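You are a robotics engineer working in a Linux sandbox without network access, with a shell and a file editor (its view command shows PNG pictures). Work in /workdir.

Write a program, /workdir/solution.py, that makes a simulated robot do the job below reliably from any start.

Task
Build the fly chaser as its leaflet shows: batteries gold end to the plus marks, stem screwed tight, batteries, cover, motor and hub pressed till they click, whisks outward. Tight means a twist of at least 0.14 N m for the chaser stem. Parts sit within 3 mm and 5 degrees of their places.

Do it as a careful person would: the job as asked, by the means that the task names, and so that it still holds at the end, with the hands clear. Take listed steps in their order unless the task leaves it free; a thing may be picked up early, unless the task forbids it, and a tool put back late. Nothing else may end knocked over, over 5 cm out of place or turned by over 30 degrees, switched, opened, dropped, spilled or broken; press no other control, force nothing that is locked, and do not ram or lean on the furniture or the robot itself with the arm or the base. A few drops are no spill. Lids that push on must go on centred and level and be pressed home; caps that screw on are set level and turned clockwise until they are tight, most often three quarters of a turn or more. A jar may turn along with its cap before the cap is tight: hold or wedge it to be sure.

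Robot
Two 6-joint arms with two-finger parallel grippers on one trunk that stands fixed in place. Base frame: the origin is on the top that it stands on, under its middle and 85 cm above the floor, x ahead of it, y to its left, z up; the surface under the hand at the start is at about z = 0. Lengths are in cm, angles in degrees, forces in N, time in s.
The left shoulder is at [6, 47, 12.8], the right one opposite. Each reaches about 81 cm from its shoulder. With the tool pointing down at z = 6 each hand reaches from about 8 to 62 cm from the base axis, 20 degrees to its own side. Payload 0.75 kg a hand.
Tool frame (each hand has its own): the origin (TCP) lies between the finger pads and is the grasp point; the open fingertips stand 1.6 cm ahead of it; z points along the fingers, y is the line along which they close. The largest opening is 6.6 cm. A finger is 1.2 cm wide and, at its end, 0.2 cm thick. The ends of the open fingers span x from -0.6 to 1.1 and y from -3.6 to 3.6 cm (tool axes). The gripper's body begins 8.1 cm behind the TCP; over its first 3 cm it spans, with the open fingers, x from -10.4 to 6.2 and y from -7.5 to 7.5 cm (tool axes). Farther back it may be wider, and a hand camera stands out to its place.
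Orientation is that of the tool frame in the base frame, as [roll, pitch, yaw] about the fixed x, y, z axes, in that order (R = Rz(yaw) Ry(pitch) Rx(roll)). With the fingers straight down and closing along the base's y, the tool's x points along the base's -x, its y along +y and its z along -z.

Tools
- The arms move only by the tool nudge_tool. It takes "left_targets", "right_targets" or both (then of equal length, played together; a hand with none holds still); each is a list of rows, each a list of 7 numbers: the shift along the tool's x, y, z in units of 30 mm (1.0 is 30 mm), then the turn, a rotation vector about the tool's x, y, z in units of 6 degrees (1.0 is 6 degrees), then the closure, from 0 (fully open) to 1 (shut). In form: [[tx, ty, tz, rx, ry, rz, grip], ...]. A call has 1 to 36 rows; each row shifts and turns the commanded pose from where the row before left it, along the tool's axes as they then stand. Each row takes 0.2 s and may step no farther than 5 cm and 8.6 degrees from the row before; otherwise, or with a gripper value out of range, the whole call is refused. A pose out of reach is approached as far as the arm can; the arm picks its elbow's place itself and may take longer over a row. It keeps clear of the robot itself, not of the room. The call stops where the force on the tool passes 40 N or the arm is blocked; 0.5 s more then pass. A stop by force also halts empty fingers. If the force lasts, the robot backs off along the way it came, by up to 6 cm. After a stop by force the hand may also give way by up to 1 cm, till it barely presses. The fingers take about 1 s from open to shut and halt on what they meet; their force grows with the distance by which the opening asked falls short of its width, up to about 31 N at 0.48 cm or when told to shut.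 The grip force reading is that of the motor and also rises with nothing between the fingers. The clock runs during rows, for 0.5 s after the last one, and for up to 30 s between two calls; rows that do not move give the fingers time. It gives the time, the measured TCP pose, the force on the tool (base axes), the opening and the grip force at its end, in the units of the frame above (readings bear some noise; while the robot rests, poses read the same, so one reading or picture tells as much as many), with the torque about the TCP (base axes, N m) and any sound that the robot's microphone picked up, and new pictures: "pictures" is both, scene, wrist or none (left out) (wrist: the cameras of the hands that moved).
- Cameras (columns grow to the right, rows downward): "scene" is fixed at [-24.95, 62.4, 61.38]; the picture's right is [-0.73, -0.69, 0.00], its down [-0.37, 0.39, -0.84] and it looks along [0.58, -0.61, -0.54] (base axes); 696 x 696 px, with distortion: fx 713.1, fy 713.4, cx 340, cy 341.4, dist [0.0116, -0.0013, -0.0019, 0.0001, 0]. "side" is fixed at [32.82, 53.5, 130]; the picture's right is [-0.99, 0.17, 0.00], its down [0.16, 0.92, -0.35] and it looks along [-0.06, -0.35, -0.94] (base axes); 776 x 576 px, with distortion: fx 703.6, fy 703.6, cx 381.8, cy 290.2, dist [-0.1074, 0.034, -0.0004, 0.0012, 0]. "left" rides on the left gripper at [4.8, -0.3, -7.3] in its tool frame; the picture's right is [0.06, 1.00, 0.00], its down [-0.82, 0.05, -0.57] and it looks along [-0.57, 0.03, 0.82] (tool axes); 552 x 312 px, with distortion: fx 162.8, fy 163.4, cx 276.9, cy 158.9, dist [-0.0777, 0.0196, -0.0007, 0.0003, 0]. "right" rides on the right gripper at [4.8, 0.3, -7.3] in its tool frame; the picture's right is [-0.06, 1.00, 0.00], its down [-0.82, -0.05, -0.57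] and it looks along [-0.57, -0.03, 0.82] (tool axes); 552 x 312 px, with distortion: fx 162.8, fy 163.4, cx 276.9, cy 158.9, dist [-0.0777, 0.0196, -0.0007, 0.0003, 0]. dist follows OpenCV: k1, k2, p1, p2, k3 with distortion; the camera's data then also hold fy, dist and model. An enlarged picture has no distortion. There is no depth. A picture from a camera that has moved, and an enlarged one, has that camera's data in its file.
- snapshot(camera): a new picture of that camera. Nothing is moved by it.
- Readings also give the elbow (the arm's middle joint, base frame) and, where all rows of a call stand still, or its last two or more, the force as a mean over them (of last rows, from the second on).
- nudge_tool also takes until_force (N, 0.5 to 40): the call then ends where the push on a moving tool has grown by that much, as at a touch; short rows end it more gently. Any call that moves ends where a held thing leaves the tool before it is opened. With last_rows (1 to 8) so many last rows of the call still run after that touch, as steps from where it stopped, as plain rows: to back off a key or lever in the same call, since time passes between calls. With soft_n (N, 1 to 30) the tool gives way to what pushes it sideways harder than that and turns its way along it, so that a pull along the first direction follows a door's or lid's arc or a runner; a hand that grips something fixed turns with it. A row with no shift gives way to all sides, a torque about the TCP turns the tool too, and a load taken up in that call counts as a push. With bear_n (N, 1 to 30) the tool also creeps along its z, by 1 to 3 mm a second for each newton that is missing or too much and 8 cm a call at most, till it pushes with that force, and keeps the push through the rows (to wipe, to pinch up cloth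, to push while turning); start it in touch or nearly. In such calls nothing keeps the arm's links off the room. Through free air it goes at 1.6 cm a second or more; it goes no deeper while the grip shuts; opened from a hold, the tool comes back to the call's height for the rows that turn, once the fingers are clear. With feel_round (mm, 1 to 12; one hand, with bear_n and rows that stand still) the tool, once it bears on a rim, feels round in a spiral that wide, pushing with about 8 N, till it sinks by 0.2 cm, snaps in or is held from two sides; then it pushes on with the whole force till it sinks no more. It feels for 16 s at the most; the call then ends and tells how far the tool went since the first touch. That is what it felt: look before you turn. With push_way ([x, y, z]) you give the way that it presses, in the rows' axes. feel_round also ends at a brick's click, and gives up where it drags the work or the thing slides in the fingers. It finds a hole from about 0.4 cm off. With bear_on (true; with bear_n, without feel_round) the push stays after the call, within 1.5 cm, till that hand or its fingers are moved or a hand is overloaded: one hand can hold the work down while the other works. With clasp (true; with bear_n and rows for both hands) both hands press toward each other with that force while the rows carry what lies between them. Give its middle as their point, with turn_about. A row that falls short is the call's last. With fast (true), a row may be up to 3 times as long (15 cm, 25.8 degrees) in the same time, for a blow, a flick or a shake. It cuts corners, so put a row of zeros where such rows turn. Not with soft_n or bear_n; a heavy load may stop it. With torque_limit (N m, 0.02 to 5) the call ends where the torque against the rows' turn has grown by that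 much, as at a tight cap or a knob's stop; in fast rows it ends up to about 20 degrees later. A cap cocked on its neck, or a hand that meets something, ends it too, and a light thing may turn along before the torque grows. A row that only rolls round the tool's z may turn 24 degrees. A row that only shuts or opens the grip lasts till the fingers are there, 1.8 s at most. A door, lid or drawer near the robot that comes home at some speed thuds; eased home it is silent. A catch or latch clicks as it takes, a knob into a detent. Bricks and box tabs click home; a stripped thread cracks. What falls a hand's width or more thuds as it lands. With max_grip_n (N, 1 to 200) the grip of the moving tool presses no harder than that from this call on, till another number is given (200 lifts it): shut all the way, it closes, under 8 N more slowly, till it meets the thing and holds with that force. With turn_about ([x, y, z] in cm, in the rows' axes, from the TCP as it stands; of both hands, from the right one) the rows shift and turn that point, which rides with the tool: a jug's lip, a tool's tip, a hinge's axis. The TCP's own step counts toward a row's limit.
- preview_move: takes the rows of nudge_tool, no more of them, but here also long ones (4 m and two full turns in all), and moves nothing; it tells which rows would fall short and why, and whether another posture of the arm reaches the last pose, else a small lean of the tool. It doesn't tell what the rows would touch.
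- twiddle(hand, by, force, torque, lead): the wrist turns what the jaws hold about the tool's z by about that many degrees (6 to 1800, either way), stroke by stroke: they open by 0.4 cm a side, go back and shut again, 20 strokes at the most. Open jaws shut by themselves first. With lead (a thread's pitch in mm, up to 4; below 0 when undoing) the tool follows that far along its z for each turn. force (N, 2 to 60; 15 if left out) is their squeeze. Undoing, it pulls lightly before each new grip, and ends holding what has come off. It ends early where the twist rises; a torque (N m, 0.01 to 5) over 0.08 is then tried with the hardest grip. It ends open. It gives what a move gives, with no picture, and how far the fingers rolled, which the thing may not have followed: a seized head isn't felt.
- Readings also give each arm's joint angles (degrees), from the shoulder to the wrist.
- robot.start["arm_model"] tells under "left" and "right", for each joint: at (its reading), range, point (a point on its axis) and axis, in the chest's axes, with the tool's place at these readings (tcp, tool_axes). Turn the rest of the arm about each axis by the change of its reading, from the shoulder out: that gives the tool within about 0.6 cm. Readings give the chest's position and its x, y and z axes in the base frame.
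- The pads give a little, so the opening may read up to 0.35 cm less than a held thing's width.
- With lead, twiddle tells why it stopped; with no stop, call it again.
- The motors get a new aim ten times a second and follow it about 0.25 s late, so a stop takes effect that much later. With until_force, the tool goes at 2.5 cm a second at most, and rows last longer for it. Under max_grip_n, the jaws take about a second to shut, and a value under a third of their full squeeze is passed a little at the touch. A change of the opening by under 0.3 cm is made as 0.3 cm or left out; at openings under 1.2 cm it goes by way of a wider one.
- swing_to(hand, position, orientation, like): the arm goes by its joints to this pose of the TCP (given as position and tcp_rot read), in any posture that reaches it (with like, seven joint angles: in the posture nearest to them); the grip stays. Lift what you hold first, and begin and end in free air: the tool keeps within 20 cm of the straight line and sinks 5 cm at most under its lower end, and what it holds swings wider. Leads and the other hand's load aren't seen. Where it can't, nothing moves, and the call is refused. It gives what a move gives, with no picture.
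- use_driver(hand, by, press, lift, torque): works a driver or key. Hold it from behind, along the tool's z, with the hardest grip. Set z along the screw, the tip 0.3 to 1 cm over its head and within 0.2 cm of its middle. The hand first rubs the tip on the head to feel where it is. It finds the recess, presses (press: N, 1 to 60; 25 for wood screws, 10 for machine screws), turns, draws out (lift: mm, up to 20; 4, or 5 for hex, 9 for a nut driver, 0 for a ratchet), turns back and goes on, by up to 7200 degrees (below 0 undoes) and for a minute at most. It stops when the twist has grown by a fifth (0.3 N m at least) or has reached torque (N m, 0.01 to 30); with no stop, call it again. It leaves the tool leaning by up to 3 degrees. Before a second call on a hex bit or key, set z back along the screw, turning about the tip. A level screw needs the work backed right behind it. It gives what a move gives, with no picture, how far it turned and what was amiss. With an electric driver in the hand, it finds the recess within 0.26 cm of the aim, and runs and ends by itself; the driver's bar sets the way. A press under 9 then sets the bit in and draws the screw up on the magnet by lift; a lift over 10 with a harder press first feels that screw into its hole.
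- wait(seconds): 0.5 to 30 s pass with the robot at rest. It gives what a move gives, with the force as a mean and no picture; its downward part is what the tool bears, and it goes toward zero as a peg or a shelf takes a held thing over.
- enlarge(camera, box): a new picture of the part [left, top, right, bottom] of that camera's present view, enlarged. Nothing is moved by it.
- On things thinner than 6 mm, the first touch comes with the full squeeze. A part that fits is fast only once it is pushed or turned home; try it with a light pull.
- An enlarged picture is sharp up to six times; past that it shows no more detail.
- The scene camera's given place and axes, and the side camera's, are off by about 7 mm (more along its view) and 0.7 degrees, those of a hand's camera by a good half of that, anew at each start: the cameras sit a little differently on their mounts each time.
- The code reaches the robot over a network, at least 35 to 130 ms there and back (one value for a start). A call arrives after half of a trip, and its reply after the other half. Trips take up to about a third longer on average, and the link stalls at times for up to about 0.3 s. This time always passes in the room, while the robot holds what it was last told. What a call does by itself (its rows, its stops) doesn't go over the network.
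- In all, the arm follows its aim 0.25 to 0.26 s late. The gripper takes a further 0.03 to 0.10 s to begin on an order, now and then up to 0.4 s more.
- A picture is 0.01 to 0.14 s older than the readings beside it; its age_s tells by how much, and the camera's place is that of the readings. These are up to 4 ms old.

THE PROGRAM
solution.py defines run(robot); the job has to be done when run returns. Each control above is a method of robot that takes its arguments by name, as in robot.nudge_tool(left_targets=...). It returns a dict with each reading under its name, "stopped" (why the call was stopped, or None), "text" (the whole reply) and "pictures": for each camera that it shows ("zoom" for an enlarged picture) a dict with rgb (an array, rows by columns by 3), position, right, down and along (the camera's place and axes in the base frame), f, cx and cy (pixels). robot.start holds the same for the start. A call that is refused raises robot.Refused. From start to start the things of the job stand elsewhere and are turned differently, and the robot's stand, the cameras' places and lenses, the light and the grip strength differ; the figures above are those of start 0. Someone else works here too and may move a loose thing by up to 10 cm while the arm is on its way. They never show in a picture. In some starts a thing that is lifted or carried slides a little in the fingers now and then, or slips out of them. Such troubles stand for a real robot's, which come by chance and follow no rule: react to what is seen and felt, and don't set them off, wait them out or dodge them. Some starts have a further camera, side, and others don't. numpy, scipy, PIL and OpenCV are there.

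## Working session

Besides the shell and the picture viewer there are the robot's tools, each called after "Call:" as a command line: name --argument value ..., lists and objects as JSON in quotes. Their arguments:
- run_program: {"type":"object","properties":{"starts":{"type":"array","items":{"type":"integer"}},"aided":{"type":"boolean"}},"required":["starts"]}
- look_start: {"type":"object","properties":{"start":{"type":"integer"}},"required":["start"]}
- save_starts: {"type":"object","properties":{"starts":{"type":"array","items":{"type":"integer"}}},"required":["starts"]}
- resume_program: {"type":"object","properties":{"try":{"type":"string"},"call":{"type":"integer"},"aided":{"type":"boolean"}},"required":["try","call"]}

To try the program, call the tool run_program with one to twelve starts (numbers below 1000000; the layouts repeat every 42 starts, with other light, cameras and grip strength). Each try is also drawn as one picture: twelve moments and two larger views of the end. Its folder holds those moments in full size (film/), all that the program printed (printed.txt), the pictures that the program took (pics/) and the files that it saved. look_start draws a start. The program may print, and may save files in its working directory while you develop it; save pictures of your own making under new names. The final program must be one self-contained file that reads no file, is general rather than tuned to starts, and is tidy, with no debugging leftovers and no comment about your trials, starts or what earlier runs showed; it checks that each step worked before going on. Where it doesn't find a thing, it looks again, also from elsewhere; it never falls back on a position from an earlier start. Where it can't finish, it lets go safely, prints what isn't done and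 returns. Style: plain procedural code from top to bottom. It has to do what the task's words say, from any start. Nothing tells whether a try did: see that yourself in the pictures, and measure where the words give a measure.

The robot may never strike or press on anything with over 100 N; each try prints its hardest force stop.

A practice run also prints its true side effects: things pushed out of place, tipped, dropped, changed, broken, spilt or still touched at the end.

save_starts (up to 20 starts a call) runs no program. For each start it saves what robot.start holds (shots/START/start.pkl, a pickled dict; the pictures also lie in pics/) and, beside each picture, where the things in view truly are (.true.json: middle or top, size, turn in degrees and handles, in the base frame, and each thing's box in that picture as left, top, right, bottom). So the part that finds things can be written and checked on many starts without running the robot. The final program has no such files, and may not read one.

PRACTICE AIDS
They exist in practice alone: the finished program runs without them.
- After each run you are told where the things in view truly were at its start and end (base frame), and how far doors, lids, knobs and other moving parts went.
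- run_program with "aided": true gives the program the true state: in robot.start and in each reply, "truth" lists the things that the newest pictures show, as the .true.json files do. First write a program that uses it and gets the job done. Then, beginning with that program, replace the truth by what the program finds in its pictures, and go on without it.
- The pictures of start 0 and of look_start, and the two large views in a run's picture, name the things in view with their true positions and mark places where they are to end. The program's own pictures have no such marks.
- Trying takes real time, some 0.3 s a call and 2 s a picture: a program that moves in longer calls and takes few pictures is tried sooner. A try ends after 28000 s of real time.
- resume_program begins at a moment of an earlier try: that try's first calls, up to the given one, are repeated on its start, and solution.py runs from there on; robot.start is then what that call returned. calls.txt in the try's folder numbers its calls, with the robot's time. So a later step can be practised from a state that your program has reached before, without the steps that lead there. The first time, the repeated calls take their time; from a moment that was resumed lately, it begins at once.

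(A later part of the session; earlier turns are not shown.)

```bash
cd /workdir && cat src/i_grasp.py
```

```text
# ---------------------------------------------------------------------------
# Choosing grasps
# ---------------------------------------------------------------------------

FINGERTIP = np.array([0.42, 0, 1.51])


def grasps(points, toward, closing, width, beyond, tilts=(0,), cost=0.0, seats=False, aside=0.2):
    """A family of grasps about points of a part: the fingers come toward them, leaning by the tilts about the line
    that they close along, and their tips reach beyond them, or less far at a cost."""
    poses, costs = [], []
    for (k, point), tilt, less, side in product(enumerate(points), tilts, (0, 0.3, 0.55), BOTH):
        z, slant = rot(tilt * closing) @ toward, np.radians(abs(tilt))
        R = frames(np.cross(side * closing, z), z)
        depth = (beyond - less - 0.6 * np.sin(slant)) / np.cos(slant)
        if depth > 0.1 and beyond - less > 0.22:
            poses.append(pose(R, point) @ shift(-aside, 0, min(depth, beyond + 0.2) - 1.58))
            costs.append(cost + 1.5 * k + 4 * less + 10 * (beyond - less < 0.3) + abs(tilt) / 10)
    return dict(poses=np.array(poses), costs=np.array(costs), width=width, seats=seats)


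def presses(top, closing, span, cost=0.0):
    """A family of ways to set both fingertips, so far apart, on the top of a part: flat, or with the corner that leads."""
    poses, costs = [], []
    for tilt, side in product(ALL_TILTS[:7], BOTH):
        tip = FINGERTIP + np.sign(tilt) * np.array([0.51, 0, -0.04])
        poses.append(pose(frames(np.cross(side * closing, -Z), -Z), (top + 0.1) * Z) @ turn(-(tilt + 4.4) * Y) @ shift(-tip))
        costs.append(cost + abs(tilt) / 8)
    return dict(poses=np.array(poses), costs=np.array(costs), width=span, seats=False)


def clear_of_hand(name, family):
    """The grasps of a family that keep the part away from the gripper's body and its camera."""
    keep = clearance(carried(family['poses'], HAND_BALLS), [make_body(name, np.eye(4))]).min(1) > 2.6
    return dict(family, poses=family['poses'][keep], costs=family['costs'][keep])


SOME_TILTS, ALL_TILTS = (0, 12, -12, 24, -24), (0, 12, -12, 24, -24, 36, -36, 48, -48)
GRASPS = {name: [clear_of_hand(name, family) for family in families] for name, families in dict(
    battery=[grasps([(0, 0, 0)], -Z, Y, 1.44, 0.8, ALL_TILTS, seats=True),
             grasps([(1.7, 0, 0), (-1.7, 0, 0)], -Z, Y, 1.44, 0.8, ALL_TILTS, 3),
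             grasps([(0, 0, 0.25)], -Z, X, 5.0, 0.45, (0,), 5)] + [
        grasps([(1.8 * k, 0, 0)], -k * X, Y, 1.44, 0.7, SOME_TILTS, 5) for k in BOTH],
    cover=[grasps([(0, 0, 3.3)], -Z, Y, 1.32, 0.75, SOME_TILTS + (36, -36), seats=True),
           grasps([(0, 0, 3.3)], -Z, X, 4.02, 0.75, SOME_TILTS, 5, seats=True)] + [
        grasps([(0, 3.27 * k, 0.8)], Z, Y, 0.2, 0.8, ALL_TILTS, 5) for k in BOTH] + [
        grasps([(1.3 * k, 0, 3.3)], -k * X, Y, 1.32, 0.7, (0,), 5) for k in BOTH],
    stem=[grasps([(0, 0, 10)], -Z, Y, 2.18, 1.2, SOME_TILTS, seats=True),
          grasps([(0, 0, 8.5), (0, 0, 6), (0, 0, 4)], -X, Y, 2.18, 1.0, ALL_TILTS, 1, seats=True)],
    motor=[grasps([(0, 0, 2.6)], -Z, Y, 3.4, 1.2, SOME_TILTS, seats=True),
           grasps([(0, 0, 2.3), (0, 0, 1.2)], -X, Y, 3.4, 1.0, ALL_TILTS, 1, seats=True)],
    hub=[grasps([(0, 0, 0.85)], -Z, Y, 1.79, 0.65, SOME_TILTS + (36, -36), seats=True),
         grasps([(2.1, 0, 0.85)], -Z, Y, 1.44, 0.65, ALL_TILTS, 4, seats=True),
         grasps([(0, 0, 0.85)], -Z, X, 5.4, 0.65, SOME_TILTS, 6, seats=True),
         grasps([(2.1, 0, 0.8)], Z, Y, 1.44, 0.6, SOME_TILTS, 3)] + [
        grasps([(2.1, 0, 0.8)], k * Y, Z, 1.59, 0.6, SOME_TILTS, 3) for k in BOTH] + [
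        grasps([(2.1, 0, 0.8)], -X, closing, 1.5, 0.6, SOME_TILTS, 4) for closing in (Y, Z)],
    whisk=[grasps([(0, 0, 0.85)], -Z, Y, 1.4, 0.65, SOME_TILTS + (36, -36), seats=True)] + [
        grasps([(3.5, 0, 1), (5, 0, 1), (7, 0, 1)], k * Y, Z, 0.18, 0.7, SOME_TILTS, 3) for k in BOTH] + [
        grasps([(3, 0, 1), (4.5, 0, 1)], k * Z, Y, 1.6, 0.7, ALL_TILTS[:7], 12) for k in BOTH] + [
        grasps([(0, 0, -0.65)], Z, closing, 0.8, 0.5, SOME_TILTS, 3) for closing in (X, Y)]).items()}
ROUND = np.arange(0, 360, 12)
ALIKE = dict(battery=hinge(0, ROUND), cover=hinge(2, [0, 180]), stem=hinge(2, ROUND),
             motor=hinge(2, ROUND), hub=hinge(2, [0, 180]), whisk=hinge(2, [0]))
SPARE = (1.8, 0.8)
BACK_OFF = 5.0
NONE = dict(cost=np.inf)
WAYS = {'direct': dict(cost=0, tries=200), 'handover': dict(cost=12, tries=10), 'relay': dict(cost=20, tries=3),
        'two handovers': dict(cost=28, tries=4)}


def comfort(postures):
    """A cost for postures near the joints' stops, with the elbow or the wrist straight, or the wrist much twisted."""
    cost = np.maximum(18 - joint_room(postures), 0) / 4 + np.maximum(35 - abs(postures[..., 4]), 0) / 8
    cost += np.maximum(abs(postures[..., 3]) - 50, 0) / 25 + np.maximum(postures[..., 2] - 125, 0) / 5 + np.maximum(40 - postures[..., 2], 0) / 2
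    return np.where((joint_room(postures) > 2.5) & (abs(postures[..., 4]) > 12), cost, np.inf)


def work_costs(hand, poses, away, width, bodies, near=0.05, needed=BACK_OFF):
    """The cost of bringing the tool to each of these poses, with the fingers so far open, by a way that is free for so many cm.

    The fingers should keep more than a least clearance, above all at their sides."""
    postures = joints_for(hand, poses)
    cost, balls = comfort(postures), hand_balls(width)
    for far, least in ((0, near - 0.25), (BACK_OFF / 2, near - 0.15), (BACK_OFF, 0.4), (1.7 * BACK_OFF, 0.4)):
        ok, barred = np.flatnonzero(np.isfinite(cost)), np.inf if far <= needed else 3.0
        back = poses[ok]
        back[:, :3, 3] += far * np.broadcast_to(away, (len(poses), 3))[ok]
        joints = joints_for(hand, back, postures[ok])
        strain = np.where(abs(joints - postures[ok]).max(1) < 35, comfort(joints) / 4, np.inf)
        cost[ok] += np.minimum(strain, barred)
        joints, ok = joints[np.isfinite(strain)], ok[np.isfinite(strain)]
        if len(ok):
            arm = arm_balls(hand, joints, balls)
            room = clearance(arm, bodies)
            fingers, rest = room[:, :FINGERS].min(1), room[:, FINGERS:].min(1)
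            cost[ok] += np.where((fingers > least) & (rest > 0.6), np.maximum(2.5 - rest, 0), barred)
            if far == 0:
                beside = clearance(arm[:, :FINGERS] + [0, 0, 0.25, 0.25], bodies, 1).min(1)
                cost[ok] += 6 * np.maximum(0.25 - fingers, 0) + 100 * np.maximum(near - fingers, 0)
                cost[ok] += 40 * np.maximum(near - beside, 0) * (near > 0)
    return cost


def pick_costs(hand, body, poses, width):
    """For each of these poses of the tool, the cost of taking a part of this width there, and how far to open for it."""
    costs, widths, bodies = np.full(len(poses), np.inf), np.zeros(len(poses)), things_but(body)
    tried = np.flatnonzero((poses[:, 2, 2] < -0.35) & (abs(poses[:, 2, 1]) < 0.5))
    for extra, spare in enumerate(SPARE):
        cost = 3 * extra + work_costs(hand, poses[tried], -poses[tried, :3, 2], min(width + spare, FULL_OPENING), bodies)
        better = cost < costs[tried]
        costs[tried[better]], widths[tried[better]] = cost[better], min(width + spare, FULL_OPENING)
        tried = tried[cost > 8]
    ok = np.flatnonzero(np.isfinite(costs))
    costs[ok] += work_costs(hand, poses[ok], Z, width, bodies, -np.inf, BACK_OFF / 2) / 3
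    for T in state['tried']:
        costs += ramp(norm(poses[:, :3, 3] - T[:3, 3]), 2.5, 1) * (4 + 8 * ramp(angle(poses[:, :3, 2], T[:3, 2]), 30, 8))
    return costs + 10 * abs(poses[:, 2, 1]) + state['random'].uniform(0, state['doubt'], len(poses)), widths


def picks(hand, body, family, leans=(0,)):
    """The ways of taking a lying part with the grasps of a family; where the hand leans aside, the part tips as it is gripped."""
    holds = (ALIKE[body['name']][:, None] @ family['poses']).reshape(-1, 4, 4)
    reaches = (holds @ shift(Z) @ hinge(0, leans)[:, None] @ shift(-Z)).reshape(-1, 4, 4)
    costs, widths = pick_costs(hand, body, body['T'] @ reaches, family['width'])
    costs += np.repeat(np.abs(leans), len(holds)) * 0.7
    count = len(family['costs'])
    best = costs.reshape(-1, count).argmin(0) * count + np.arange(count)
    return [dict(hand=hand, cost=costs[k] + cost, grasp=holds[k % len(holds)], reach=reaches[k], open=widths[k],
                 width=family['width'], seats=family['seats']) for k, cost in zip(best, family['costs']) if np.isfinite(costs[k])]


def seat_costs(hand, body, goals, grasps, width):
    """The costs of setting a part down, for each goal and grasp, and those goals; they include the poses that look alike."""
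    goals = (np.array(goals)[:, None] @ ALIKE[body['name']]).reshape(-1, 4, 4)
    flat = (goals[:, None] @ grasps).reshape(-1, 4, 4)
    costs = np.full(len(flat), np.inf)
    level = np.flatnonzero((abs(flat[:, 2, 1]) < 0.25) & (flat[:, 2, 2] < 0.1))
    costs[level] = 20 * abs(flat[level, 2, 1]) + 4 * (1 + flat[level, 2, 2]) + state['random'].uniform(0, state['doubt'], len(level))
    for away in (Z + 0 * flat[:, :3, 2], -flat[:, :3, 2]):
        costs[level] += work_costs(hand, flat[level], away[level], width + 0.5, things_but(body), -0.12) / 2
        level = level[np.isfinite(costs[level])]
    costs[level] += abs(joints_for(hand, flat[level])[:, 5]) / 120
    return costs.reshape(len(goals), -1), goals


def offers(hand, body, goals):
    """The grasps that a hand may take a part over with: those that set it at a goal or, without goals, all."""
    found = []
    for family in GRASPS[body['name']]:
        if family['seats'] or goals is None:
            costs = family['costs'] + (seat_costs(hand, body, goals, family['poses'], family['width'])[0].min(0) if goals else 0)
            found += [dict(hand=hand, cost=cost, grasp=alike @ grasp, open=min(family['width'] + SPARE[0], FULL_OPENING),
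                           width=family['width'], seats=family['seats'])
                      for grasp, cost in zip(family['poses'], costs) if np.isfinite(cost) for alike in ALIKE[body['name']]]
    return found


def beside(hold, takes):
    """The best of the takes that leave room for the hand that holds the part."""
    takes = [take for take in takes if take['grasp'][:3, 2] @ hold['grasp'][:3, 2] < 0.52]
    takes = sorted(takes, key=lambda take: take['cost'] + state['random'].uniform(0, 4))[:250]
    giving = [dict(balls=carried(hold['grasp'] @ shift(-back * Z), hand_balls(hold['width'] + spare))) for back, spare in ((0, 0), (1.5, 1))]
    rooms = (clearance(carried(take['grasp'], hand_balls(take['open'])), giving, 1).min() for take in takes)
    return [dict(take, cost=take['cost'] + 12 * max(0.6 - room, 0)) for take, room in zip(takes, rooms) if room > 0.15]


def meetings(hold, body, takes):
    """Yields the ways for the other hand to take a part from this hold, the best first; each tells the giver's posture."""
    giver, taker, random = hold['hand'], OTHER[hold['hand']], state['random']
    if not takes:
        return
    places = np.zeros((4000, 4, 4)) + np.eye(4)
    places[:, :3, :3] = Rotation.random(len(places), random_state=random).as_matrix()
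    places[:, :3, 3] = random.uniform((18, -22, 9), (38, 22, 28), (len(places), 3))
    postures = joints_for(giver, places @ hold['grasp'])
    costs = comfort(postures) + abs(places[:, 1, 3]) / 20 + (places[:, 2, 3] - 9) / 5
    keep = np.flatnonzero(costs < 7)[:500]
    skin = carried(inv(hold['grasp']), body['shape']['skin'])
    keep = keep[room_at(giver, postures[keep], things_but(body), np.vstack([hand_balls(hold['width']), skin])) > 3.5]
    poses = places[keep, None] @ np.array([take['grasp'] for take in takes])
    costs = costs[keep, None] + comfort(joints_for(taker, poses)) + [take['cost'] for take in takes] + 2 * poses[..., 2, 2]
    for k in np.argsort(costs, axis=None)[:80]:
        i, j = divmod(k, len(takes))
        T, own, joints = poses[i, j][None], (places[keep[i]] @ hold['grasp'])[None], postures[keep[i]]
        bodies = things_but(body) + [dict(balls=arm_balls(giver, joints, hand_balls(hold['width'])))]
        cost = costs[i, j] + work_costs(taker, T, -T[:, :3, 2], takes[j]['open'], bodies)[0]
        if np.isfinite(cost):
            bodies[-1] = dict(balls=arm_balls(taker, joints_for(taker, T[0]), hand_balls(takes[j]['width'])))
            if np.isfinite(work_costs(giver, own, -own[:, :3, 2], hold['width'] + 1, bodies)[0]):
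                yield dict(takes[j], reach=takes[j]['grasp'], cost=cost, posture=joints)


def lay_places(hold, body):
    """Free places on the board where a hand can lay a part from this hold, each with its cost, the best first."""
    name, board = body['name'], named('board')
    rests = [rest for rest, _ in PARTS[name]['rests'] if name != 'battery' or rest == UPRIGHT]
    goals = np.array([resting(name, rest, yaw, apply(board[0]['T'], (x, y, 0))) for rest in rests
                      for yaw, x, y in state['random'].uniform((0, -8, -27), (360, 8, 27), (120, 3))])
    skins = carried(shift(0.5 * Z) @ goals, body['shape']['skin'])
    goals = goals[(clearance(skins, solid_things(body)).min(1) > 3) & (clearance(skins, board).min(1) > 0)
                  & lies_over('board', skins[..., :3], 1).all(1)]
    if not len(goals):
        return []
    costs, goals = seat_costs(hold['hand'], body, shift(0.2 * Z) @ goals, hold['grasp'][None], hold['width'])
    costs, goals = costs.reshape(-1, len(ALIKE[name])), goals.reshape(-1, len(ALIKE[name]), 4, 4)
    places = [dict(cost=row.min(), place=alike[row.argmin()]) for row, alike in zip(costs, goals) if np.isfinite(row.min())]
    return sorted(places, key=lambda place: place['cost'])


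def way_on(hold, body, goals, way):
    """The first step, with the cost of all, for getting a held part to one of the goals in this way."""
    hand, other = hold['hand'], OTHER[hold['hand']]
    if way == 'direct' and hold['seats']:
        return dict(cost=seat_costs(hand, body, goals, hold['grasp'][None], hold['width'])[0].min())
    if way == 'handover':
        return next(meetings(hold, body, beside(hold, offers(other, body, goals))), NONE)
    if way == 'two handovers':
        finals = offers(hand, body, goals)
        takes = list(islice((take for take in beside(hold, offers(other, body, None)) if beside(take, finals)), 25)) if finals else []
        for meeting in islice(meetings(hold, body, takes), 0, 30, 5):
            last = next(meetings(meeting, body, beside(meeting, finals)), None)
            if last is not None:
                return dict(meeting, cost=meeting['cost'] + last['cost'] / 2)
    if way == 'relay':
        finishers, others = [hand for hand in HANDS if offers(hand, body, goals)], state['things']
        places = sorted(lay_places(hold, body), key=lambda lay: lay['cost'] + min(
            [norm(lay['place'][:3, 3] - SHOULDER[finisher]) / 3 for finisher in finishers], default=0))[:6]
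        try:
            state['things'] = things_but(body)
            return cheapest(dict(lay, cost=lay['cost'] + choose_pick(dict(body, T=lay['place']), goals, ['direct'])['cost'])
                            for lay in places)
        finally:
            state['things'] = others
    return NONE


def cheapest(plans):
    return min(plans, key=lambda plan: plan['cost'], default=NONE)


def choose_pick(body, goals, ways=tuple(WAYS)):
    """The best way to take a lying part so that it can be brought to one of the goals."""
    finishers, best = [hand for hand in HANDS if offers(hand, body, goals)], NONE
    for leans in [(0,)] + [(-24, -12, 12, 24)] * (len(ALIKE[body['name']]) < 3 and len(ways) > 1):
        if best['cost'] < 30:
            break
        kinds = [sorted(picks(hand, body, family, leans), key=lambda hold: hold['cost']) for hand in HANDS
                 for family in GRASPS[body['name']] if len(ways) > 1 or (family['seats'] and hand in finishers)]
        ranked = sorted(((hold['cost'] + 2 * rank, hold) for kind in kinds for rank, hold in enumerate(kind)), key=lambda entry: entry[0])
        for way in ways:
            holds = [hold for _, hold in ranked if way == 'relay' or (OTHER[hold['hand']] if way == 'handover' else hold['hand']) in finishers]
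            for hold in holds[:WAYS[way]['tries']]:
                if hold['cost'] + WAYS[way]['cost'] + 3 * (way != 'direct') < best['cost']:
                    best = cheapest([best, dict(hold, way=way, cost=hold['cost'] + WAYS[way]['cost'] + way_on(hold, body, goals, way)['cost'])])
    return best
```

```bash
cd /workdir && cat src/j_hold.py
```

```text
# ---------------------------------------------------------------------------
# Taking and holding parts
# ---------------------------------------------------------------------------

def holder():
    return next((hand for hand in HANDS if state[hand]['held'] is not None), None)


def free_hand(point):
    """The empty hand that is nearest to a point."""
    return min(HANDS, key=lambda hand: (state[hand]['held'] is not None, norm(SHOULDER[hand] - point)))


def chaser():
    """The base and what sits on it."""
    return [body for body in state['things'] if body['name'] == 'base' or body.get('trust')]


def put(body, T):
    """Gives a thing a new pose.  The pieces of the chaser move together, but motor and hub turn only what is on them."""
    change, slide = T @ inv(body['T']), shift(T[:3, 3] - body['T'][:3, 3])
    level = body['T'][2, 3] if body['name'] in ('motor', 'hub') else -np.inf
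    for piece in chaser() if any(body is piece for piece in chaser()) else [body]:
        piece['T'] = (change if piece['T'][2, 3] >= level else slide) @ piece['T']


def two_views(hand, body, steepness=(40, 85), most_hidden=0.35):
    """Close-ups of a part from two sides, and not along it if it is long."""
    spans, views = np.ptp(body['shape']['points'], axis=0), []
    length = body['T'][:3, spans.argmax()] if spans.max() > 2.5 * np.median(spans) else None
    grip(hand, FULL_OPENING)
    for _ in range(2):
        views.append(look_at(hand, skin_of(body), solid_things(body), views, np.add((12, 18), 0.6 * spans.max()),
                             steepness, 2.2, length, most_hidden))
    return views


def best_fit(views, body, poses, doubt, reach, stands_for=None):
    """Fits a body from where it is thought to be and from other poses, and keeps the best.  Returns how well that matches."""
    trials = [dict(body, T=T) for T in [body['T'], *poses]]
    for trial, step in product(trials, (reach, 7)):
        trial['match'] = refine(views, trial, step, doubt, stands_for)
    body.update(max(trials, key=lambda trial: merit(trial) + 0.08 * abs(trial['proof']) * (trial is trials[0])))
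    return body['match']


def likeliest(found):
    return [T for _, T in sorted(found, key=lambda guess: -guess[0])[:3]]


def inspect(body, target):
    """Looks at a part closely and finds its pose afresh, and those of its neighbours, the target's last.  False if it is not there."""
    hand, part, board = free_hand(middle_of(body)), dict(body), named('board')[0]
    park(OTHER[hand])
    views = two_views(hand, body)
    lying = find_near(views, body['name'], middle_of(body), 2.0, PARTS[body['name']]['rests'], body)
    poses = [lying['T']] if lying else []
    if body.get('trust'):
        cocked = [body['T'] @ turn(by) for by in product((-10, 0, 10), range(-24, 25, 8), (-10, 0, 10))]
        poses += likeliest(search(views, body['shape'], cocked, np.vstack([disc_of(1.5, 0.3) + z * Z for z in (-0.5, 0, 0.5, 1)]), 0.2))
    if best_fit(views, part, poses, (0.5, 5), 14, body) < 0.4:
        note('absent', part['match'])  # debug
        return False
    note(vs(part))  # debug
    skin, slide = carried(part['T'], part['shape']['skin']), shift(*(part['T'] - body['T'])[:2, 3], 0)
    body['T'] = part['T']
    for other in things_but(body, *chaser()) + [target]:
        trial, poses = dict(other), [slide @ other['T']] if body.get('trust') and other is target else []
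        if other['name'] in (*PARTS, 'board') and clearance(skin, [other]).min() < 3:
            if best_fit(views, trial, poses, (0.25, 0.02 if other is board else 1), 12, other) > 0.45 and trial['seen'] > 50:
                note('  by', other['name'], trial['match'], gap(other['T'], trial['T']))  # debug
                put(other, trial['T'])
    body['T'] = part['T']
    lowest = min(corners_of(body), key=lambda corner: corner[2])
    level = min(board['T'][2, 3], lowest[2] - BOARD_Z * lies_over('board', lowest, 0.5))
    board['T'][2, 3] = named('table')[0]['T'][2, 3] = np.clip(level, -0.5, 0.5)
    return True


def fit_held(hand, views, leeway, pivots, wary):
    """Finds how a part sits in the fingers; it may have slid between them or pivoted about their tips.

    False if it does not show; where the part seems to have moved far, it has to match better by a wary amount."""
    body, T = state[hand]['held'], tool(hand)
    part, pinch = dict(body), T @ shift(0.2, 0, 1.2)
    poses = [pinch @ turn(pivot * Y) @ inv(pinch) @ body['T'] for pivot in range(-pivots, pivots + 1, 5)]
    poses = likeliest(search(views, body['shape'], poses, disc_of(2.0, 0.2, (T[:3, 0], T[:3, 2])), 0.15 + leeway / 2))
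    match = best_fit(views, part, poses, (np.add((0.2, 0, 0.2), leeway), (3, 5, 3), T[:3, :3]), 20, body)
    note('held', match, gap(inv(T) @ body['T'], inv(T) @ part['T']))  # debug
    shows = match > 0.32 + wary * ramp(norm(skin_of(part) - skin_of(body)).max(), 0.5, 2)
    if shows:
        body.update(T=part['T'], in_hand=inv(T) @ part['T'])
    return shows


def measure_from_aside(hand):
    """Finds how a part sits in the fingers with the camera of the other hand."""
    body = state[hand]['held']
    if not fit_held(hand, two_views(OTHER[hand], body, (-20, 85), 0.6), 0.4, 90, 0.08):
        raise Trouble(f"the {body['name']} does not show in the fingers")


def measure_held(hand):
    """Finds how a part sits in the fingers, with the hand's own camera if that shows it."""
    skin = skin_of(state[hand]['held'])
    near = norm(skin - tool(hand)[:3, 3]) < 6
    if not fit_held(hand, [close_up(hand, points, 1.5) for points in ([skin] if near.all() else [skin[near], skin])], 0.1, 40, 0.3):
        measure_from_aside(hand)
        park(OTHER[hand])


def clear_posture(hand, T, away, near=None):
    """The posture with most room about it that the tool comes to from a pose by a straight and free way."""
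    joints, fars = joints_for(hand, T, near), np.arange(2, 13)
    postures = joints_for(hand, np.array([shift(far * away) @ T for far in fars]), joints)
    postures = postures[np.cumprod((joint_room(postures) > 1) & (abs(postures - joints).max(1) < 60)) > 0]
    if not len(postures):
        raise NoWay('the place is out of reach')
    room = clearance(arm_balls(hand, postures, tool_balls(hand)), obstacles(hand))
    rest, fars = room[:, FINGERS:].min(1), fars[:len(room)]
    free = np.cumprod((rest > 0.8) | (np.diff(rest, prepend=rest[0]) > -0.05)) > 0
    return postures[np.argmax((np.minimum(room.min(1), 2.2) - 0.03 * fars - 0.4 * np.maximum(BACK_OFF - fars, 0))[free])]


def approach(hand, T, away):
    """Travels to where the tool can glide to a pose against a way."""
    travel(hand, clear_posture(hand, T, away))


def withdraw(hand, away):
    """Glides along a way till the arm has room about it."""
    with suppress(NoWay):
        glide(hand, tool_at(hand, clear_posture(hand, tool(hand), away, posture(hand))), 1.0)


def reach_for(body, plan):
    """Brings a hand to a grasp, having checked on the way in that the part is where it was seen.  Returns the pose aimed at."""
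    hand, T = plan['hand'], body['T'] @ plan['reach']
    state['tried'].append(T)
    grip(hand, plan['open'])
    approach(hand, T, -T[:3, 2])
    glide(hand, T @ shift(-3.2 * Z))
    skin, check = skin_of(body), dict(body)
    view = close_up(hand, skin[norm(skin - T[:3, 3]) < 7], 1.2)
    for reach in (24, 8):
        match = refine([view], check, reach, (0.2, 1.5), body)
    note('hover', match, check['seen'], gap(body['T'], check['T']))  # debug
    change, sight = gap(T, check['T'] @ plan['reach']), unit((T - view['T'])[:3, 3])
    change[:3] += sight * (np.clip(change[:3] @ sight, -0.3, 0.3) - change[:3] @ sight)
    if match < 0.34 or norm(change[:3]) > 0.8:
        raise Trouble(f"the {body['name']} is not where it was seen")
    T = moved(T, change)
    settle(hand, T @ shift(-1.8 * Z))
    if creep(hand, T, 1.5 * Z, T[:3, 2], 0.12, 1.6, 4) > 0.4:
        raise Trouble(f"the fingers do not get at the {body['name']}")
    return T


def take(body, plan):
    hand, T = plan['hand'], reach_for(body, plan)
    in_hand = shift(gap(np.eye(4), inv(tool(hand)) @ T)[:3] * [1, 0, 1]) @ inv(plan['grasp'])
    grip(hand, 0)
    note('shut', opening(hand), state['reading'][hand + '_grip_force'])  # debug
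    if not 0.96 * plan['width'] - 0.33 < opening(hand) < plan['width'] + 0.3:
        grip(hand, plan['open'])
        raise Trouble(f"the fingers missed the {body['name']}")
    state['tried'].pop()
    state[OTHER[hand]]['held'], state[hand]['held'], state['clicks'] = None, body, 0
    body.update(T=tool(hand) @ in_hand, in_hand=in_hand, width=plan['width'], seats=plan['seats'], tries=0)


def let_go(hand, spare=0.9):
    """Opens the fingers a little and draws them back."""
    state[hand]['held'] = None
    grip(hand, opening(hand) + spare)
    withdraw(hand, -tool(hand)[:3, 2])


def pick_up(body, goals):
    plan = choose_pick(body, goals)
    if np.isinf(plan['cost']):
        raise NoWay(f"no grasp brings the {body['name']} to its place")
    note('plan', plan['hand'], plan['way'], plan['cost'], plan['grasp'][:3, 3], (body['T'] @ plan['reach'])[:3, 2], plan['width'], plan['open'] - plan['width'], 'lean' * (not np.allclose(plan['grasp'], plan['reach'])))  # debug
    park(OTHER[plan['hand']])
    take(body, plan)
    withdraw(plan['hand'], Z)


def hand_over(giver, meeting):
    """The other hand looks at the held part and takes it, and the giver draws back."""
    taker, body = OTHER[giver], state[giver]['held']
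    note('meet', meeting['cost'], meeting['grasp'][:3, 3], meeting['grasp'][:3, 2])  # debug
    park(taker)
    travel(giver, meeting['posture'])
    before = body['in_hand']
    measure_held(giver)
    change = gap(before @ meeting['grasp'], body['in_hand'] @ meeting['grasp'])
    T, bodies = (body['T'] @ meeting['grasp'])[None], things_but(body) + [arm_body(giver)]
    if norm(change[:3]) > 0.6 and np.isinf(work_costs(taker, T, -T[:, :3, 2], meeting['open'], bodies, 0.3)[0]):
        raise Trouble(f"the {body['name']} has slid in the fingers")
    measure_from_aside(giver)
    take(body, meeting)
    let_go(giver, 1.3)
    park(giver)


def hold_of(hand):
    body = state[hand]['held']
    return dict(hand=hand, grasp=inv(body['in_hand']), width=body['width'], seats=body['seats'])


def lay_down(hand, place=None):
    """Lays the held part on a place, or on any free one."""
    body = state[hand]['held']
    if place is None:
        place = cheapest(lay_places(hold_of(hand), body)).get('place')
    if place is None:
        raise NoWay(f"there is no place to lay the {body['name']} down")
    note('lay', place[:3, 3], place[:3, 2])  # debug
    park(OTHER[hand])
    approach(hand, place @ inv(body['in_hand']), Z)
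    try:
        measure_held(hand)
    except Trouble:
        if holder() is None:
            raise
    T = place @ inv(body['in_hand'])
    settle(hand, shift(1.2 * Z) @ T)
    creep(hand, shift(-0.3 * Z) @ T, 1.5 * Z, -Z, 1, 1.0, 2)
    let_go(hand)
```

```bash
cd /workdir && cat src/j_seat.py src/k_job.py
```

```text
# ---------------------------------------------------------------------------
# Setting parts in their places
# ---------------------------------------------------------------------------

# For each part: what it goes on, its seats there, how far over a seat it begins to enter and is let go, the point that
# enters first, the space to watch as it does so, and the top that the fingertips press on: along which axes, and how far apart.
JOINTS = dict(
    battery=dict(on='base', seats=[shift(HOLDER_X, k * CELL_Y, 3.28) for k in BOTH], entry=1.2, rests=0.2, tip=(0, 0, 0),
                 space=box(3.5, 2, (-1, 3)), top=0.65, spans=[(Y, 0.6)]),
    cover=dict(on='base', seats=[shift(HOLDER_X, 0, DECK_Z)], entry=2.01, rests=0.2, tip=(0, 0, 0),
               space=box(4, 3.6, (0, 5.5)), top=3.86, spans=[(X, 2.8), (Y, 0.4, 1)]),
    stem=dict(on='base', seats=[shift(STUD_X, 0, 2.55)], entry=1.3, rests=0.65, tip=(0, 0, 0), space=box(2, 2, (-1, 4.5)), top=10.2),
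    motor=dict(on='stem', seats=[shift(0, 0, 12)], entry=1.4, rests=0.45, tip=(0, 0, 0),
               space=box(1.8, 1.8, (-3.5, 7.5)), top=4.48, spans=[(Y, 2.2)]),
    hub=dict(on='motor', seats=[shift(0, 0, 4.48)], entry=1.2, rests=0.2, tip=(0, 0, 0),
             space=box(2.7, 1.7, (-3, 4)), top=1.59, spans=[(X, 2.6), (Y, 1.1, 2)]),
    whisk=dict(on='hub', seats=[turn(a * Z) @ shift(SOCKET_X, 0, 1.59) for a in (0, 180)], entry=1.21, rests=0, tip=(0, 0, -1.2),
               space=box((-4.5, 3), 1.5, (-2.5, 4)), top=1.6, spans=[(Y, 0.5), (X, 0.5, 1)]))


def hub_seats(motor):
    """The hub may sit at any turn: these are the seats at which the whisks, which lie to the left, go on best."""
    whisk, family = make_body('whisk', np.eye(4)), GRASPS['whisk'][0]
    seats = JOINTS['hub']['seats'][0] @ hinge(2, np.arange(0, 180, 15))
    sockets = (motor['T'] @ seats[:, None] @ np.array(JOINTS['whisk']['seats'])).reshape(-1, 4, 4)
    costs = [(seat_costs(hand, whisk, sockets, family['poses'], family['width'])[0] + family['costs']).min(1) for hand in HANDS]
    room = clearance(carried(sockets, whisk['shape']['skin']), things_but(*chaser()), 8).min(1)
    costs = (np.minimum(np.minimum(costs[0], costs[1] + 15), 50) + 3 * (8 - room)).reshape(-1, 2).sum(1)
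    note('hub seats', costs)  # debug
    return list(seats[costs <= max(costs.min() + 2, np.sort(costs)[2])])


def watch(hand, points, across):
    """Puts the other hand's camera where it sees these points from the side and across a direction.  Returns its view, if any."""
    own = dict(T=lens(hand, tool(hand))['T'])
    with suppress(NoWay):
        grip(OTHER[hand], FULL_OPENING)
        return [look_at(OTHER[hand], points, [], [own], (13, 24), (8, 45), 1.0, unit(across * [1, 1, 0]), 0.6)]
    return []


def compare(hand, target, points, aside, reach, doubt):
    """Measures the held part and what it goes on in the hand's own picture and in views from aside.  False if the target does not show."""
    part, T = state[hand]['held'], tool(hand)
    rigs = [view.setdefault('rig', dict(T=view['T'], info=spread(0.4, 0.25))) for view in aside]
    views = [close_up(hand, points, 0.6)] + aside
    held = dict(shape=part['shape'], T=part['T'], prior=part['T'], info=spread((0.15, 0.05, 0.15), (1, 2.5, 1), T[:3, :3]))
    fixed = dict(shape=target['shape'], T=target['T'], prior=target['T'], info=spread(*doubt))
    for step in (reach, 9):
        lines = fit(views, [held, fixed] + surroundings(part, target), step, rigs)
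    note('cmp', held['match'], fixed['match'], 'held', gap(inv(T) @ part['T'], inv(T) @ held['T']), 'on', gap(target['T'], fixed['T']))  # debug
    dump(views, lines)  # debug
    if held['match'] < 0.33 or (fixed['match'] < 0.35 and (aside or fixed['seen'] > 60)):
        raise Trouble(f"the {part['name']} and the {target['name']} do not show as they should")
    part.update(T=held['T'], in_hand=inv(tool(hand)) @ held['T'])
    put(target, fixed['T'])
    return fixed['seen'] > 60


def nearest_alike(part, place):
    """Of the poses in which a part looks the same, the one that is turned least from a place."""
    return max(part['T'] @ ALIKE[part['name']], key=lambda T: np.trace(T[:3, :3].T @ place[:3, :3]))


def misfit(part, target, seat):
    """How far a part's tip is beside and over a seat, and by how many degrees the part is turned from it.

    A battery has more play along its length."""
    tip, place = JOINTS[part['name']]['tip'], target['T'] @ seat
    miss = (apply(part['T'], tip) - apply(place, tip)) @ target['T'][:3, :3]
    axes = dict(battery=[0], cover=[0, 2], whisk=[0, 2]).get(part['name'], [2])
    turned = max(angle(nearest_alike(part, place)[:3, k], place[:3, k]) for k in axes)
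    note('misfit', miss, turned)  # debug
    return norm(miss[:2] * [0.6 if part['name'] == 'battery' else 1, 1]), miss[2], turned


def push(hand, T, point, way, most, step=3):
    """Presses along a way with a force that grows by steps till something clicks, or the tool gets as far as pose T.

    The fingers keep a part level along the line that joins them; across that line it may tip, so there the wrist steers."""
    clicks, across = state['clicks'], unit(np.cross(T[:3, 1], way))
    for k in range(3 * most // step):
        miss = miss_of(hand, T, point)[:3]
        if k % 3 == 0: note('push', miss_of(hand, T, point), force_on(hand))  # debug
        if state['clicks'] > clicks or miss @ way < 0 or state['reading']['stopped']:
            break
        if k % 3 == 0:
            lean(hand, step * way, point, max(10 // step, 1))
        elif abs(miss @ across) > 0.06:
            send(hand, [command_of(hand) + steering(hand, point, way, 0.8 * np.clip(miss @ across, -0.4, 0.4) * across)], may_stop=True)
    relax(hand)


def set_in(hand, target, seats):
    """Lowers the held part into one of its seats on the target, watching from two sides, and lets go of it.

    Where the hand's own camera does not see the target, or the part catches on the rim, the other one looks from two sides;
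    if it keeps catching, it is tried a little to each side."""
    part = state[hand]['held']
    joint = JOINTS[part['name']]
    entry, way = joint['entry'], -target['T'][:3, 2]
    costs, goals = seat_costs(hand, part, target['T'] @ seats, inv(part['in_hand'])[None], part['width'])
    seat = inv(target['T']) @ goals[costs.argmin()]

    def over(height, x=0.0, y=0.0):
        return target['T'] @ shift(x, y, height) @ seat @ inv(part['in_hand']), apply(part['in_hand'], joint['tip'])

    park(OTHER[hand])
    approach(hand, over(entry + 0.5)[0], Z)
    measure_held(hand)
    glide(hand, over(entry + 2.2)[0])
    in_sight = compare(hand, target, apply(target['T'] @ seat, joint['space']), [], 24, (0.3, 1))
    points = apply(target['T'] @ seat, joint['space'])
    watched = watch(hand, points, np.cross(tool(hand)[:3, 1], Z))
    compare(hand, target, points, watched, 24, (0.4, 1.5))
    for attempt, off in enumerate(((0, 0), (0, 0), (0, 0), (0, 0.15), (0, -0.15), (0.15, 0), (-0.15, 0))):
        settle(hand, *over(entry + 1.1))
        views = [close_up(OTHER[hand], points, 1.0) for _ in watched]
        if views and (attempt % 2 or attempt == 0 and not in_sight):
            views += watch(hand, points, points.mean(0) - views[0]['T'][:3, 3])
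        compare(hand, target, points, views, *((20, (0.3, 0.7)) if len(views) > 1 else (14, (0.1, 0.5))))
        creep(hand, *over(entry + 0.3, *off), way, 0.07, 1.6, 6)
        creep(hand, *over(entry - 0.5, *off), way, 1)
        compare(hand, target, points, [close_up(OTHER[hand], points, 1.0) for _ in watched], 20, (0.1, 0.5))
        aside, above, turned = misfit(part, target, seat)
        if state['clicks'] or aside < 0.2 and above < entry - 0.25 and turned < 6:
            break
        glide(hand, shift(-2 * way) @ tool(hand), 0.5)
        measure_held(hand)
    else:
        raise Trouble(f"the {part['name']} does not go in")
    creep(hand, *over(joint['rests']), way, 1, 0.5, 2)
    if part['name'] in ('battery', 'cover') and angle(tool(hand)[:3, 2], way) < 30 and not state['clicks']:
        push(hand, *over(-0.35), way, 24)
    relax(hand)
    part['trust'] = 2
    let_go(hand)


def reach_top(part, families):
    """Brings the hand that does it best down on the top of a part in its seat, as if the part stood straight.  Returns that hand."""
    seen, top = part['T'], JOINTS[part['name']]['top'] * Z
    part['T'] = straight = pose(frames(seen[:3, 0], named('base')[0]['T'][:3, 2]), apply(seen, top)) @ shift(-top)
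    plan = cheapest(plan for hand, family in product(HANDS, families) for plan in picks(hand, part, family))
    part['T'] = seen
    if np.isinf(plan['cost']):
        raise NoWay(f"no hand gets at the top of the {part['name']}")
    plan.update(reach=inv(seen) @ straight @ plan['reach'], open=plan['open'] if plan['seats'] else plan['width'])
    note('top', plan['hand'], plan['cost'], plan['width'], (seen @ plan['reach'])[:3, 2])  # debug
    park(OTHER[plan['hand']])
    reach_for(part, plan)
    state['tried'].pop()
    return plan['hand']


def press_home(part, target, seat):
    """Presses a part into its seat with the fingertips: lightly if it has only to be righted, and briskly if it is stubborn."""
    name, top = part['name'], JOINTS[part['name']]['top']
    hand = reach_top(part, [presses(top, *span) for span in JOINTS[name]['spans']])
    place = named('stem')[0]['T'] @ JOINTS['motor']['seats'][0] @ seat if name == 'hub' else target['T'] @ seat
    T, way = shift(apply(place, top * Z) - apply(part['T'], top * Z)) @ tool(hand), -place[:3, 2]
    most, step = (3, 3) if name == 'whisk' else (18, 3) if state['clicks'] else (42, 3) if part['tries'] < 2 else (56, 14)
    creep(hand, shift(0.4 * way) @ tool(hand), FINGERTIP, way, 1, 0.3, 1)
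    push(hand, shift(1.2 * way) @ T, FINGERTIP, way, most, step)
    withdraw(hand, Z)


def roll(hand, by, pace=20, **options):
    """Rolls the wrist alone, clockwise as the fingers point.  Returns the twist that it then bears, in N m."""
    commands = command_of(hand) + np.linspace(0, by * SIGNS[hand] * np.eye(6)[5], int(abs(by) / pace) + 2)[1:]
    return -np.array(send(hand, commands, **options)[hand + '_ft_torque']) @ tool(hand)[:3, 2]


def screw_tight(stem):
    """Turns the stem stroke by stroke till it stops, then twists on till the wrist's torque shows that it is tight.

    A stem that has stopped before is first eased back.  If the base turns along, the hand also presses it down."""
    hand, idle, stops = reach_top(stem, [grasps([JOINTS['stem']['top'] * Z], -Z, Y, 2.18, 1.2, seats=True, aside=0)]), [], 0
    for stroke in range(-1 if stem.pop('tight', False) else 0, 14):
        roll(hand, (100 if stroke < 0 else -110) - command_of(hand)[5] * SIGNS[hand][5])
        idle += [roll(hand, 2), roll(hand, 2)]
        grip(hand, 0)
        if abs(opening(hand) - 2.1) > 0.3 or stops > 2:
            break
        if stops:
            lean(hand, -12 * Z, 0 * Z)
        roll(hand, -210 if stroke < 0 else 210, 6, **dict(torque_limit=0.1, may_stop=True) if stroke >= 0 else {})
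        stops += bool(state['reading']['stopped'])
        for _ in range(12 if state['reading']['stopped'] else int(stroke >= 0)):
            twist = roll(hand, 1.5) - np.median(idle)
            note('twist', twist, np.median(idle), tool(hand)[:3, 3], F(hand), command_of(hand)[5])  # debug
            stem['tight'] = twist > 0.24
            if stem['tight']:
                break
        grip(hand, 3.6)
        if stem.get('tight'):
            break
    let_go(hand)


# ---------------------------------------------------------------------------
# The job
# ---------------------------------------------------------------------------

STEPS = [(name, seat) for name, joint in JOINTS.items() for seat in joint['seats']]
MOST_TROUBLES = 14


def find_missing(views, any_way):
    """Adds the parts that are not known yet; places where a part was sought in vain come last.  Returns whether all are known."""
    for name in ('whisk', 'whisk', 'battery', 'battery', 'motor', 'hub', 'cover', 'stem'):
        if len(named(name)) < len(JOINTS[name]['seats']):
            found = list(islice(candidates(views, name, any_way), 1 + len(state['empty'])))
            found.sort(key=lambda body: sum(norm(middle_of(body) - place) < 1.5 for place in state['empty']))
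            state['things'] += found[:1]
    note('found', *[f"{b['name']}{middle_of(b).round()}{b.get('match', 0):.2f}" for b in state['things'] if b['name'] in JOINTS and not b.get('fixed')])  # debug
    return sum(body['name'] in JOINTS for body in state['things']) == len(STEPS)


def take_stock():
    """Calibrates the arms and finds the things on the table, keeping high above what is not known yet."""
    unknown = [zone((x, 90), 90, (0, z), name='unknown') for x, z in ((0, 15), (44, 24), (50, 28))]
    state['things'] = [make_body('table', np.eye(4)), make_body('trunk', np.eye(4))] + unknown
    for hand in HANDS:
        find_mount(hand)
    views = []
    for attempt in range(4):
        state['doubt'] = attempt
        try:
            if views:
                views += survey()
            else:
                views = calibrate(survey())
                state['things'] += furnish(views)
            if find_missing(views, attempt > 0):
                break
        except Trouble as trouble:
            print(f'survey: {trouble}')
            back_out()
    if not views:
        raise Trouble('the table was not made out')
    state['things'] = things_but(*unknown)


def find_chaser():
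    """Finds the chaser afresh from a safe distance, as it may have been moved."""
    base, known = named('base')[0], state['things']
    solids = [(paint, apply(inv(base['T']) @ piece['T'], corners)) for piece in chaser() for paint, corners in piece['shape']['solids']]
    whole, hand, views = dict(name='base', shape=make_shape(solids), T=base['T']), free_hand(base['T'][:3, 3]), []
    try:
        state['things'] = things_but(*chaser()) + [dict(whole, leeway=4)]
        park(OTHER[hand])
        grip(hand, FULL_OPENING)
        for _ in range(2):
            views.append(look_at(hand, skin_of(whole), [], views, (26, 34), (40, 80), 9))
        state['things'] = state['things'][:-1]
        match = best_fit(views, whole, [slid_pose(views, whole, 11, range(-48, 49, 8))], ((0.6, 0.6, 0.25), (0.7, 0.7, 3)), 14)
    finally:
        state['things'] = known
    note('chaser', match, gap(base['T'], whole['T']))  # debug
    if match > 0.4:
        put(base, whole['T'])


def look_again():
    """Surveys the table for the parts that are missing; after several looks in vain, for all loose ones."""
    known = state['things']
    try:
        state['things'] = known + [zone((0, 90), 90, (0, 15), name='unknown')]
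        views = survey()
    finally:
        state['things'] = known
    if state['doubt'] % 4 == 3:
        state['things'] = things_but(*[body for body in known if body['name'] in JOINTS and not body.get('fixed')
                                       and refine(best_views(views, skin_of(body), 4), dict(body), 8, (0.3, 3), body) < 0.35])
    find_missing(views, True)


def back_out():
    """Takes the hands, the empty ones first, away from whatever they have met or are near."""
    for hand in sorted(HANDS, key=lambda hand: state[hand]['held'] is not None):
        arm = state[hand]
        with suppress(Trouble):
            way_back = arm['came_from']
            relax(hand)
            if arm['held'] is not None and state['clicks']:
                arm['held']['trust'], arm['held'] = 2, None
            if arm['held'] is None and arm['closure'] == 1:
                grip(hand, opening(hand) + 1)
            if way_back is not None and strides(hand, posture(hand), way_back, 3) > 1:
                swing(hand, way_back)
        with suppress(Trouble):
            if room_at(hand, posture(hand), obstacles(hand)) < 2:
                withdraw(hand, -tool(hand)[:3, 2] if arm['held'] is None else Z)


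def carry_on(hand, target, seats):
    """Takes a held part a step on: into its seat, to the other hand, or to a place where it can be taken better."""
    body, plan = state[hand]['held'], dict(NONE, way='relay')
    measure_held(hand)
    for way, about in WAYS.items():
        if about['cost'] + 8 < plan['cost']:
            step = way_on(hold_of(hand), body, list(target['T'] @ seats), way)
            plan = cheapest([plan, dict(step, way=way, cost=step['cost'] + about['cost'])])
    note('carry', hand, plan['way'], plan['cost'])  # debug
    if plan['way'] == 'direct':
        set_in(hand, target, seats)
    elif plan['way'] == 'relay':
        lay_down(hand, plan.get('place'))
    else:
        hand_over(hand, plan)


def work_on(part, target, seats):
    """Looks at a part that lies or sits somewhere, and takes it or makes it fast.  Returns whether it is home.

    A part that was put in its seat has some trust: it takes two looks to believe that it is not there."""
    name, tries, shows = part['name'], part.get('tries', 0), inspect(part, target)
    aside, above, turned = misfit(part, target, seats[0])
    fast = part.get('tight') if name == 'stem' else state['clicks'] or tries > 3
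    entered = shows and aside < (1.2 if fast else 0.45) and above < JOINTS[name]['entry'] - 0.15 and turned < (30 if name == 'whisk' else 12)
    part['trust'] = 2 if entered else max(part.get('trust', 0) - 1, 0)
    part['lost'] = not shows and not part['trust']
    if part['lost'] or part['trust'] == 1:
        raise Trouble(f'the {name} is not where it should be')
    if not entered:
        pick_up(part, list(target['T'] @ seats))
        return False
    part['T'] = nearest_alike(part, target['T'] @ seats[0])
    if (fast or name == 'whisk') and above < 0.2 + 0.05 * tries and turned < (2.5 if name in ('motor', 'hub') else 4) + 0.6 * tries:
        if target['name'] == 'base':
            part['T'] = target['T'] @ seats[0]
        return True
    part['tries'] = tries
    if name == 'stem':
        screw_tight(part)
        find_chaser()
    else:
        press_home(part, target, seats[0])
    part['tries'] += 1
    return False


def next_part(name, place):
    """The loose part of a kind that is in its seat or else nearest to it, unless it gives trouble; if there is none, it is sought."""
    if all(body.get('fixed') for body in named(name)):
        look_again()
    loose = [body for body in named(name) if not body.get('fixed')]
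    if not loose:
        raise Trouble(f'the {name} is not in sight')
    return min(loose, key=lambda body: (not body.get('trust'), body.get('troubles', 0) // 3, norm(middle_of(body) - place[:3, 3])))


def recover(place):
    """Gets the hands clear after trouble and finds again what may have moved; now and then it lays a held part down.

    A part that slipped out right over its place may have dropped into it."""
    for body in [body for body in state['things'] if body.pop('slipped', False)]:
        if norm((body['T'] - place)[:3, 3]) < 4.5:
            body.update(trust=2, T=pose(body['T'][:3, :3], place[:3, 3] + 0.3 * Z))
        else:
            body['lost'] = True
    lost = [body for body in state['things'] if body.get('lost')]
    state.update(things=things_but(*lost), empty=state['empty'] + [middle_of(body) for body in lost])
    back_out()
    with suppress(NoWay):
        find_chaser()
        if holder() is not None and state['doubt'] % 3 == 0:
            lay_down(holder())
    if lost:
        look_again()


def mount(name, seat):
    """Gets a part home in a seat; after trouble it backs out, looks again and tries other ways."""
    target, part, troubled = named(JOINTS[name]['on'])[0], {}, False
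    seats = np.array(hub_seats(target) if name == 'hub' else [seat])
    state.update(doubt=0, clicks=0, empty=[], tried=[])
    for _ in range(40):
        try:
            if troubled:
                recover(target['T'] @ seat)
                troubled = False
            if holder() is not None:
                carry_on(holder(), target, seats)
            else:
                part = next_part(name, target['T'] @ seat)
                part['fixed'] = work_on(part, target, seats)
                if part['fixed']:
                    note('HOME', name, truth(name)); save_state(name + '_home')  # debug
                    return
            save_state(name)  # debug
        except Trouble as trouble:
            print(f'{name}: {trouble}')
            note('TROUBLE', trouble)  # debug
            troubled, state['doubt'], part['troubles'] = True, state['doubt'] + 1, part.get('troubles', 0) + 1
            part['lost'] = part.get('lost') or part['troubles'] % 4 == 0 and not part.get('trust') and holder() is None
            if state['doubt'] > MOST_TROUBLES:
                break
    raise Trouble(f'the {name} is not home')


def run(robot):
    begin(robot)
    left_to_do = [name for name, _ in STEPS]
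    try:
        take_stock()
        save_state('stock')  # debug
        for name, seat in STEPS:
            mount(name, seat)
            left_to_do.pop(0)
    except Trouble as trouble:
        print(f"Giving up: {trouble}. Not fitted: {', '.join(left_to_do)}.")
    back_out()
    with suppress(Trouble):
        if holder() is not None:
            lay_down(holder())
    for hand in HANDS:
        with suppress(Trouble):
            park(hand)
    verdict()  # debug
```

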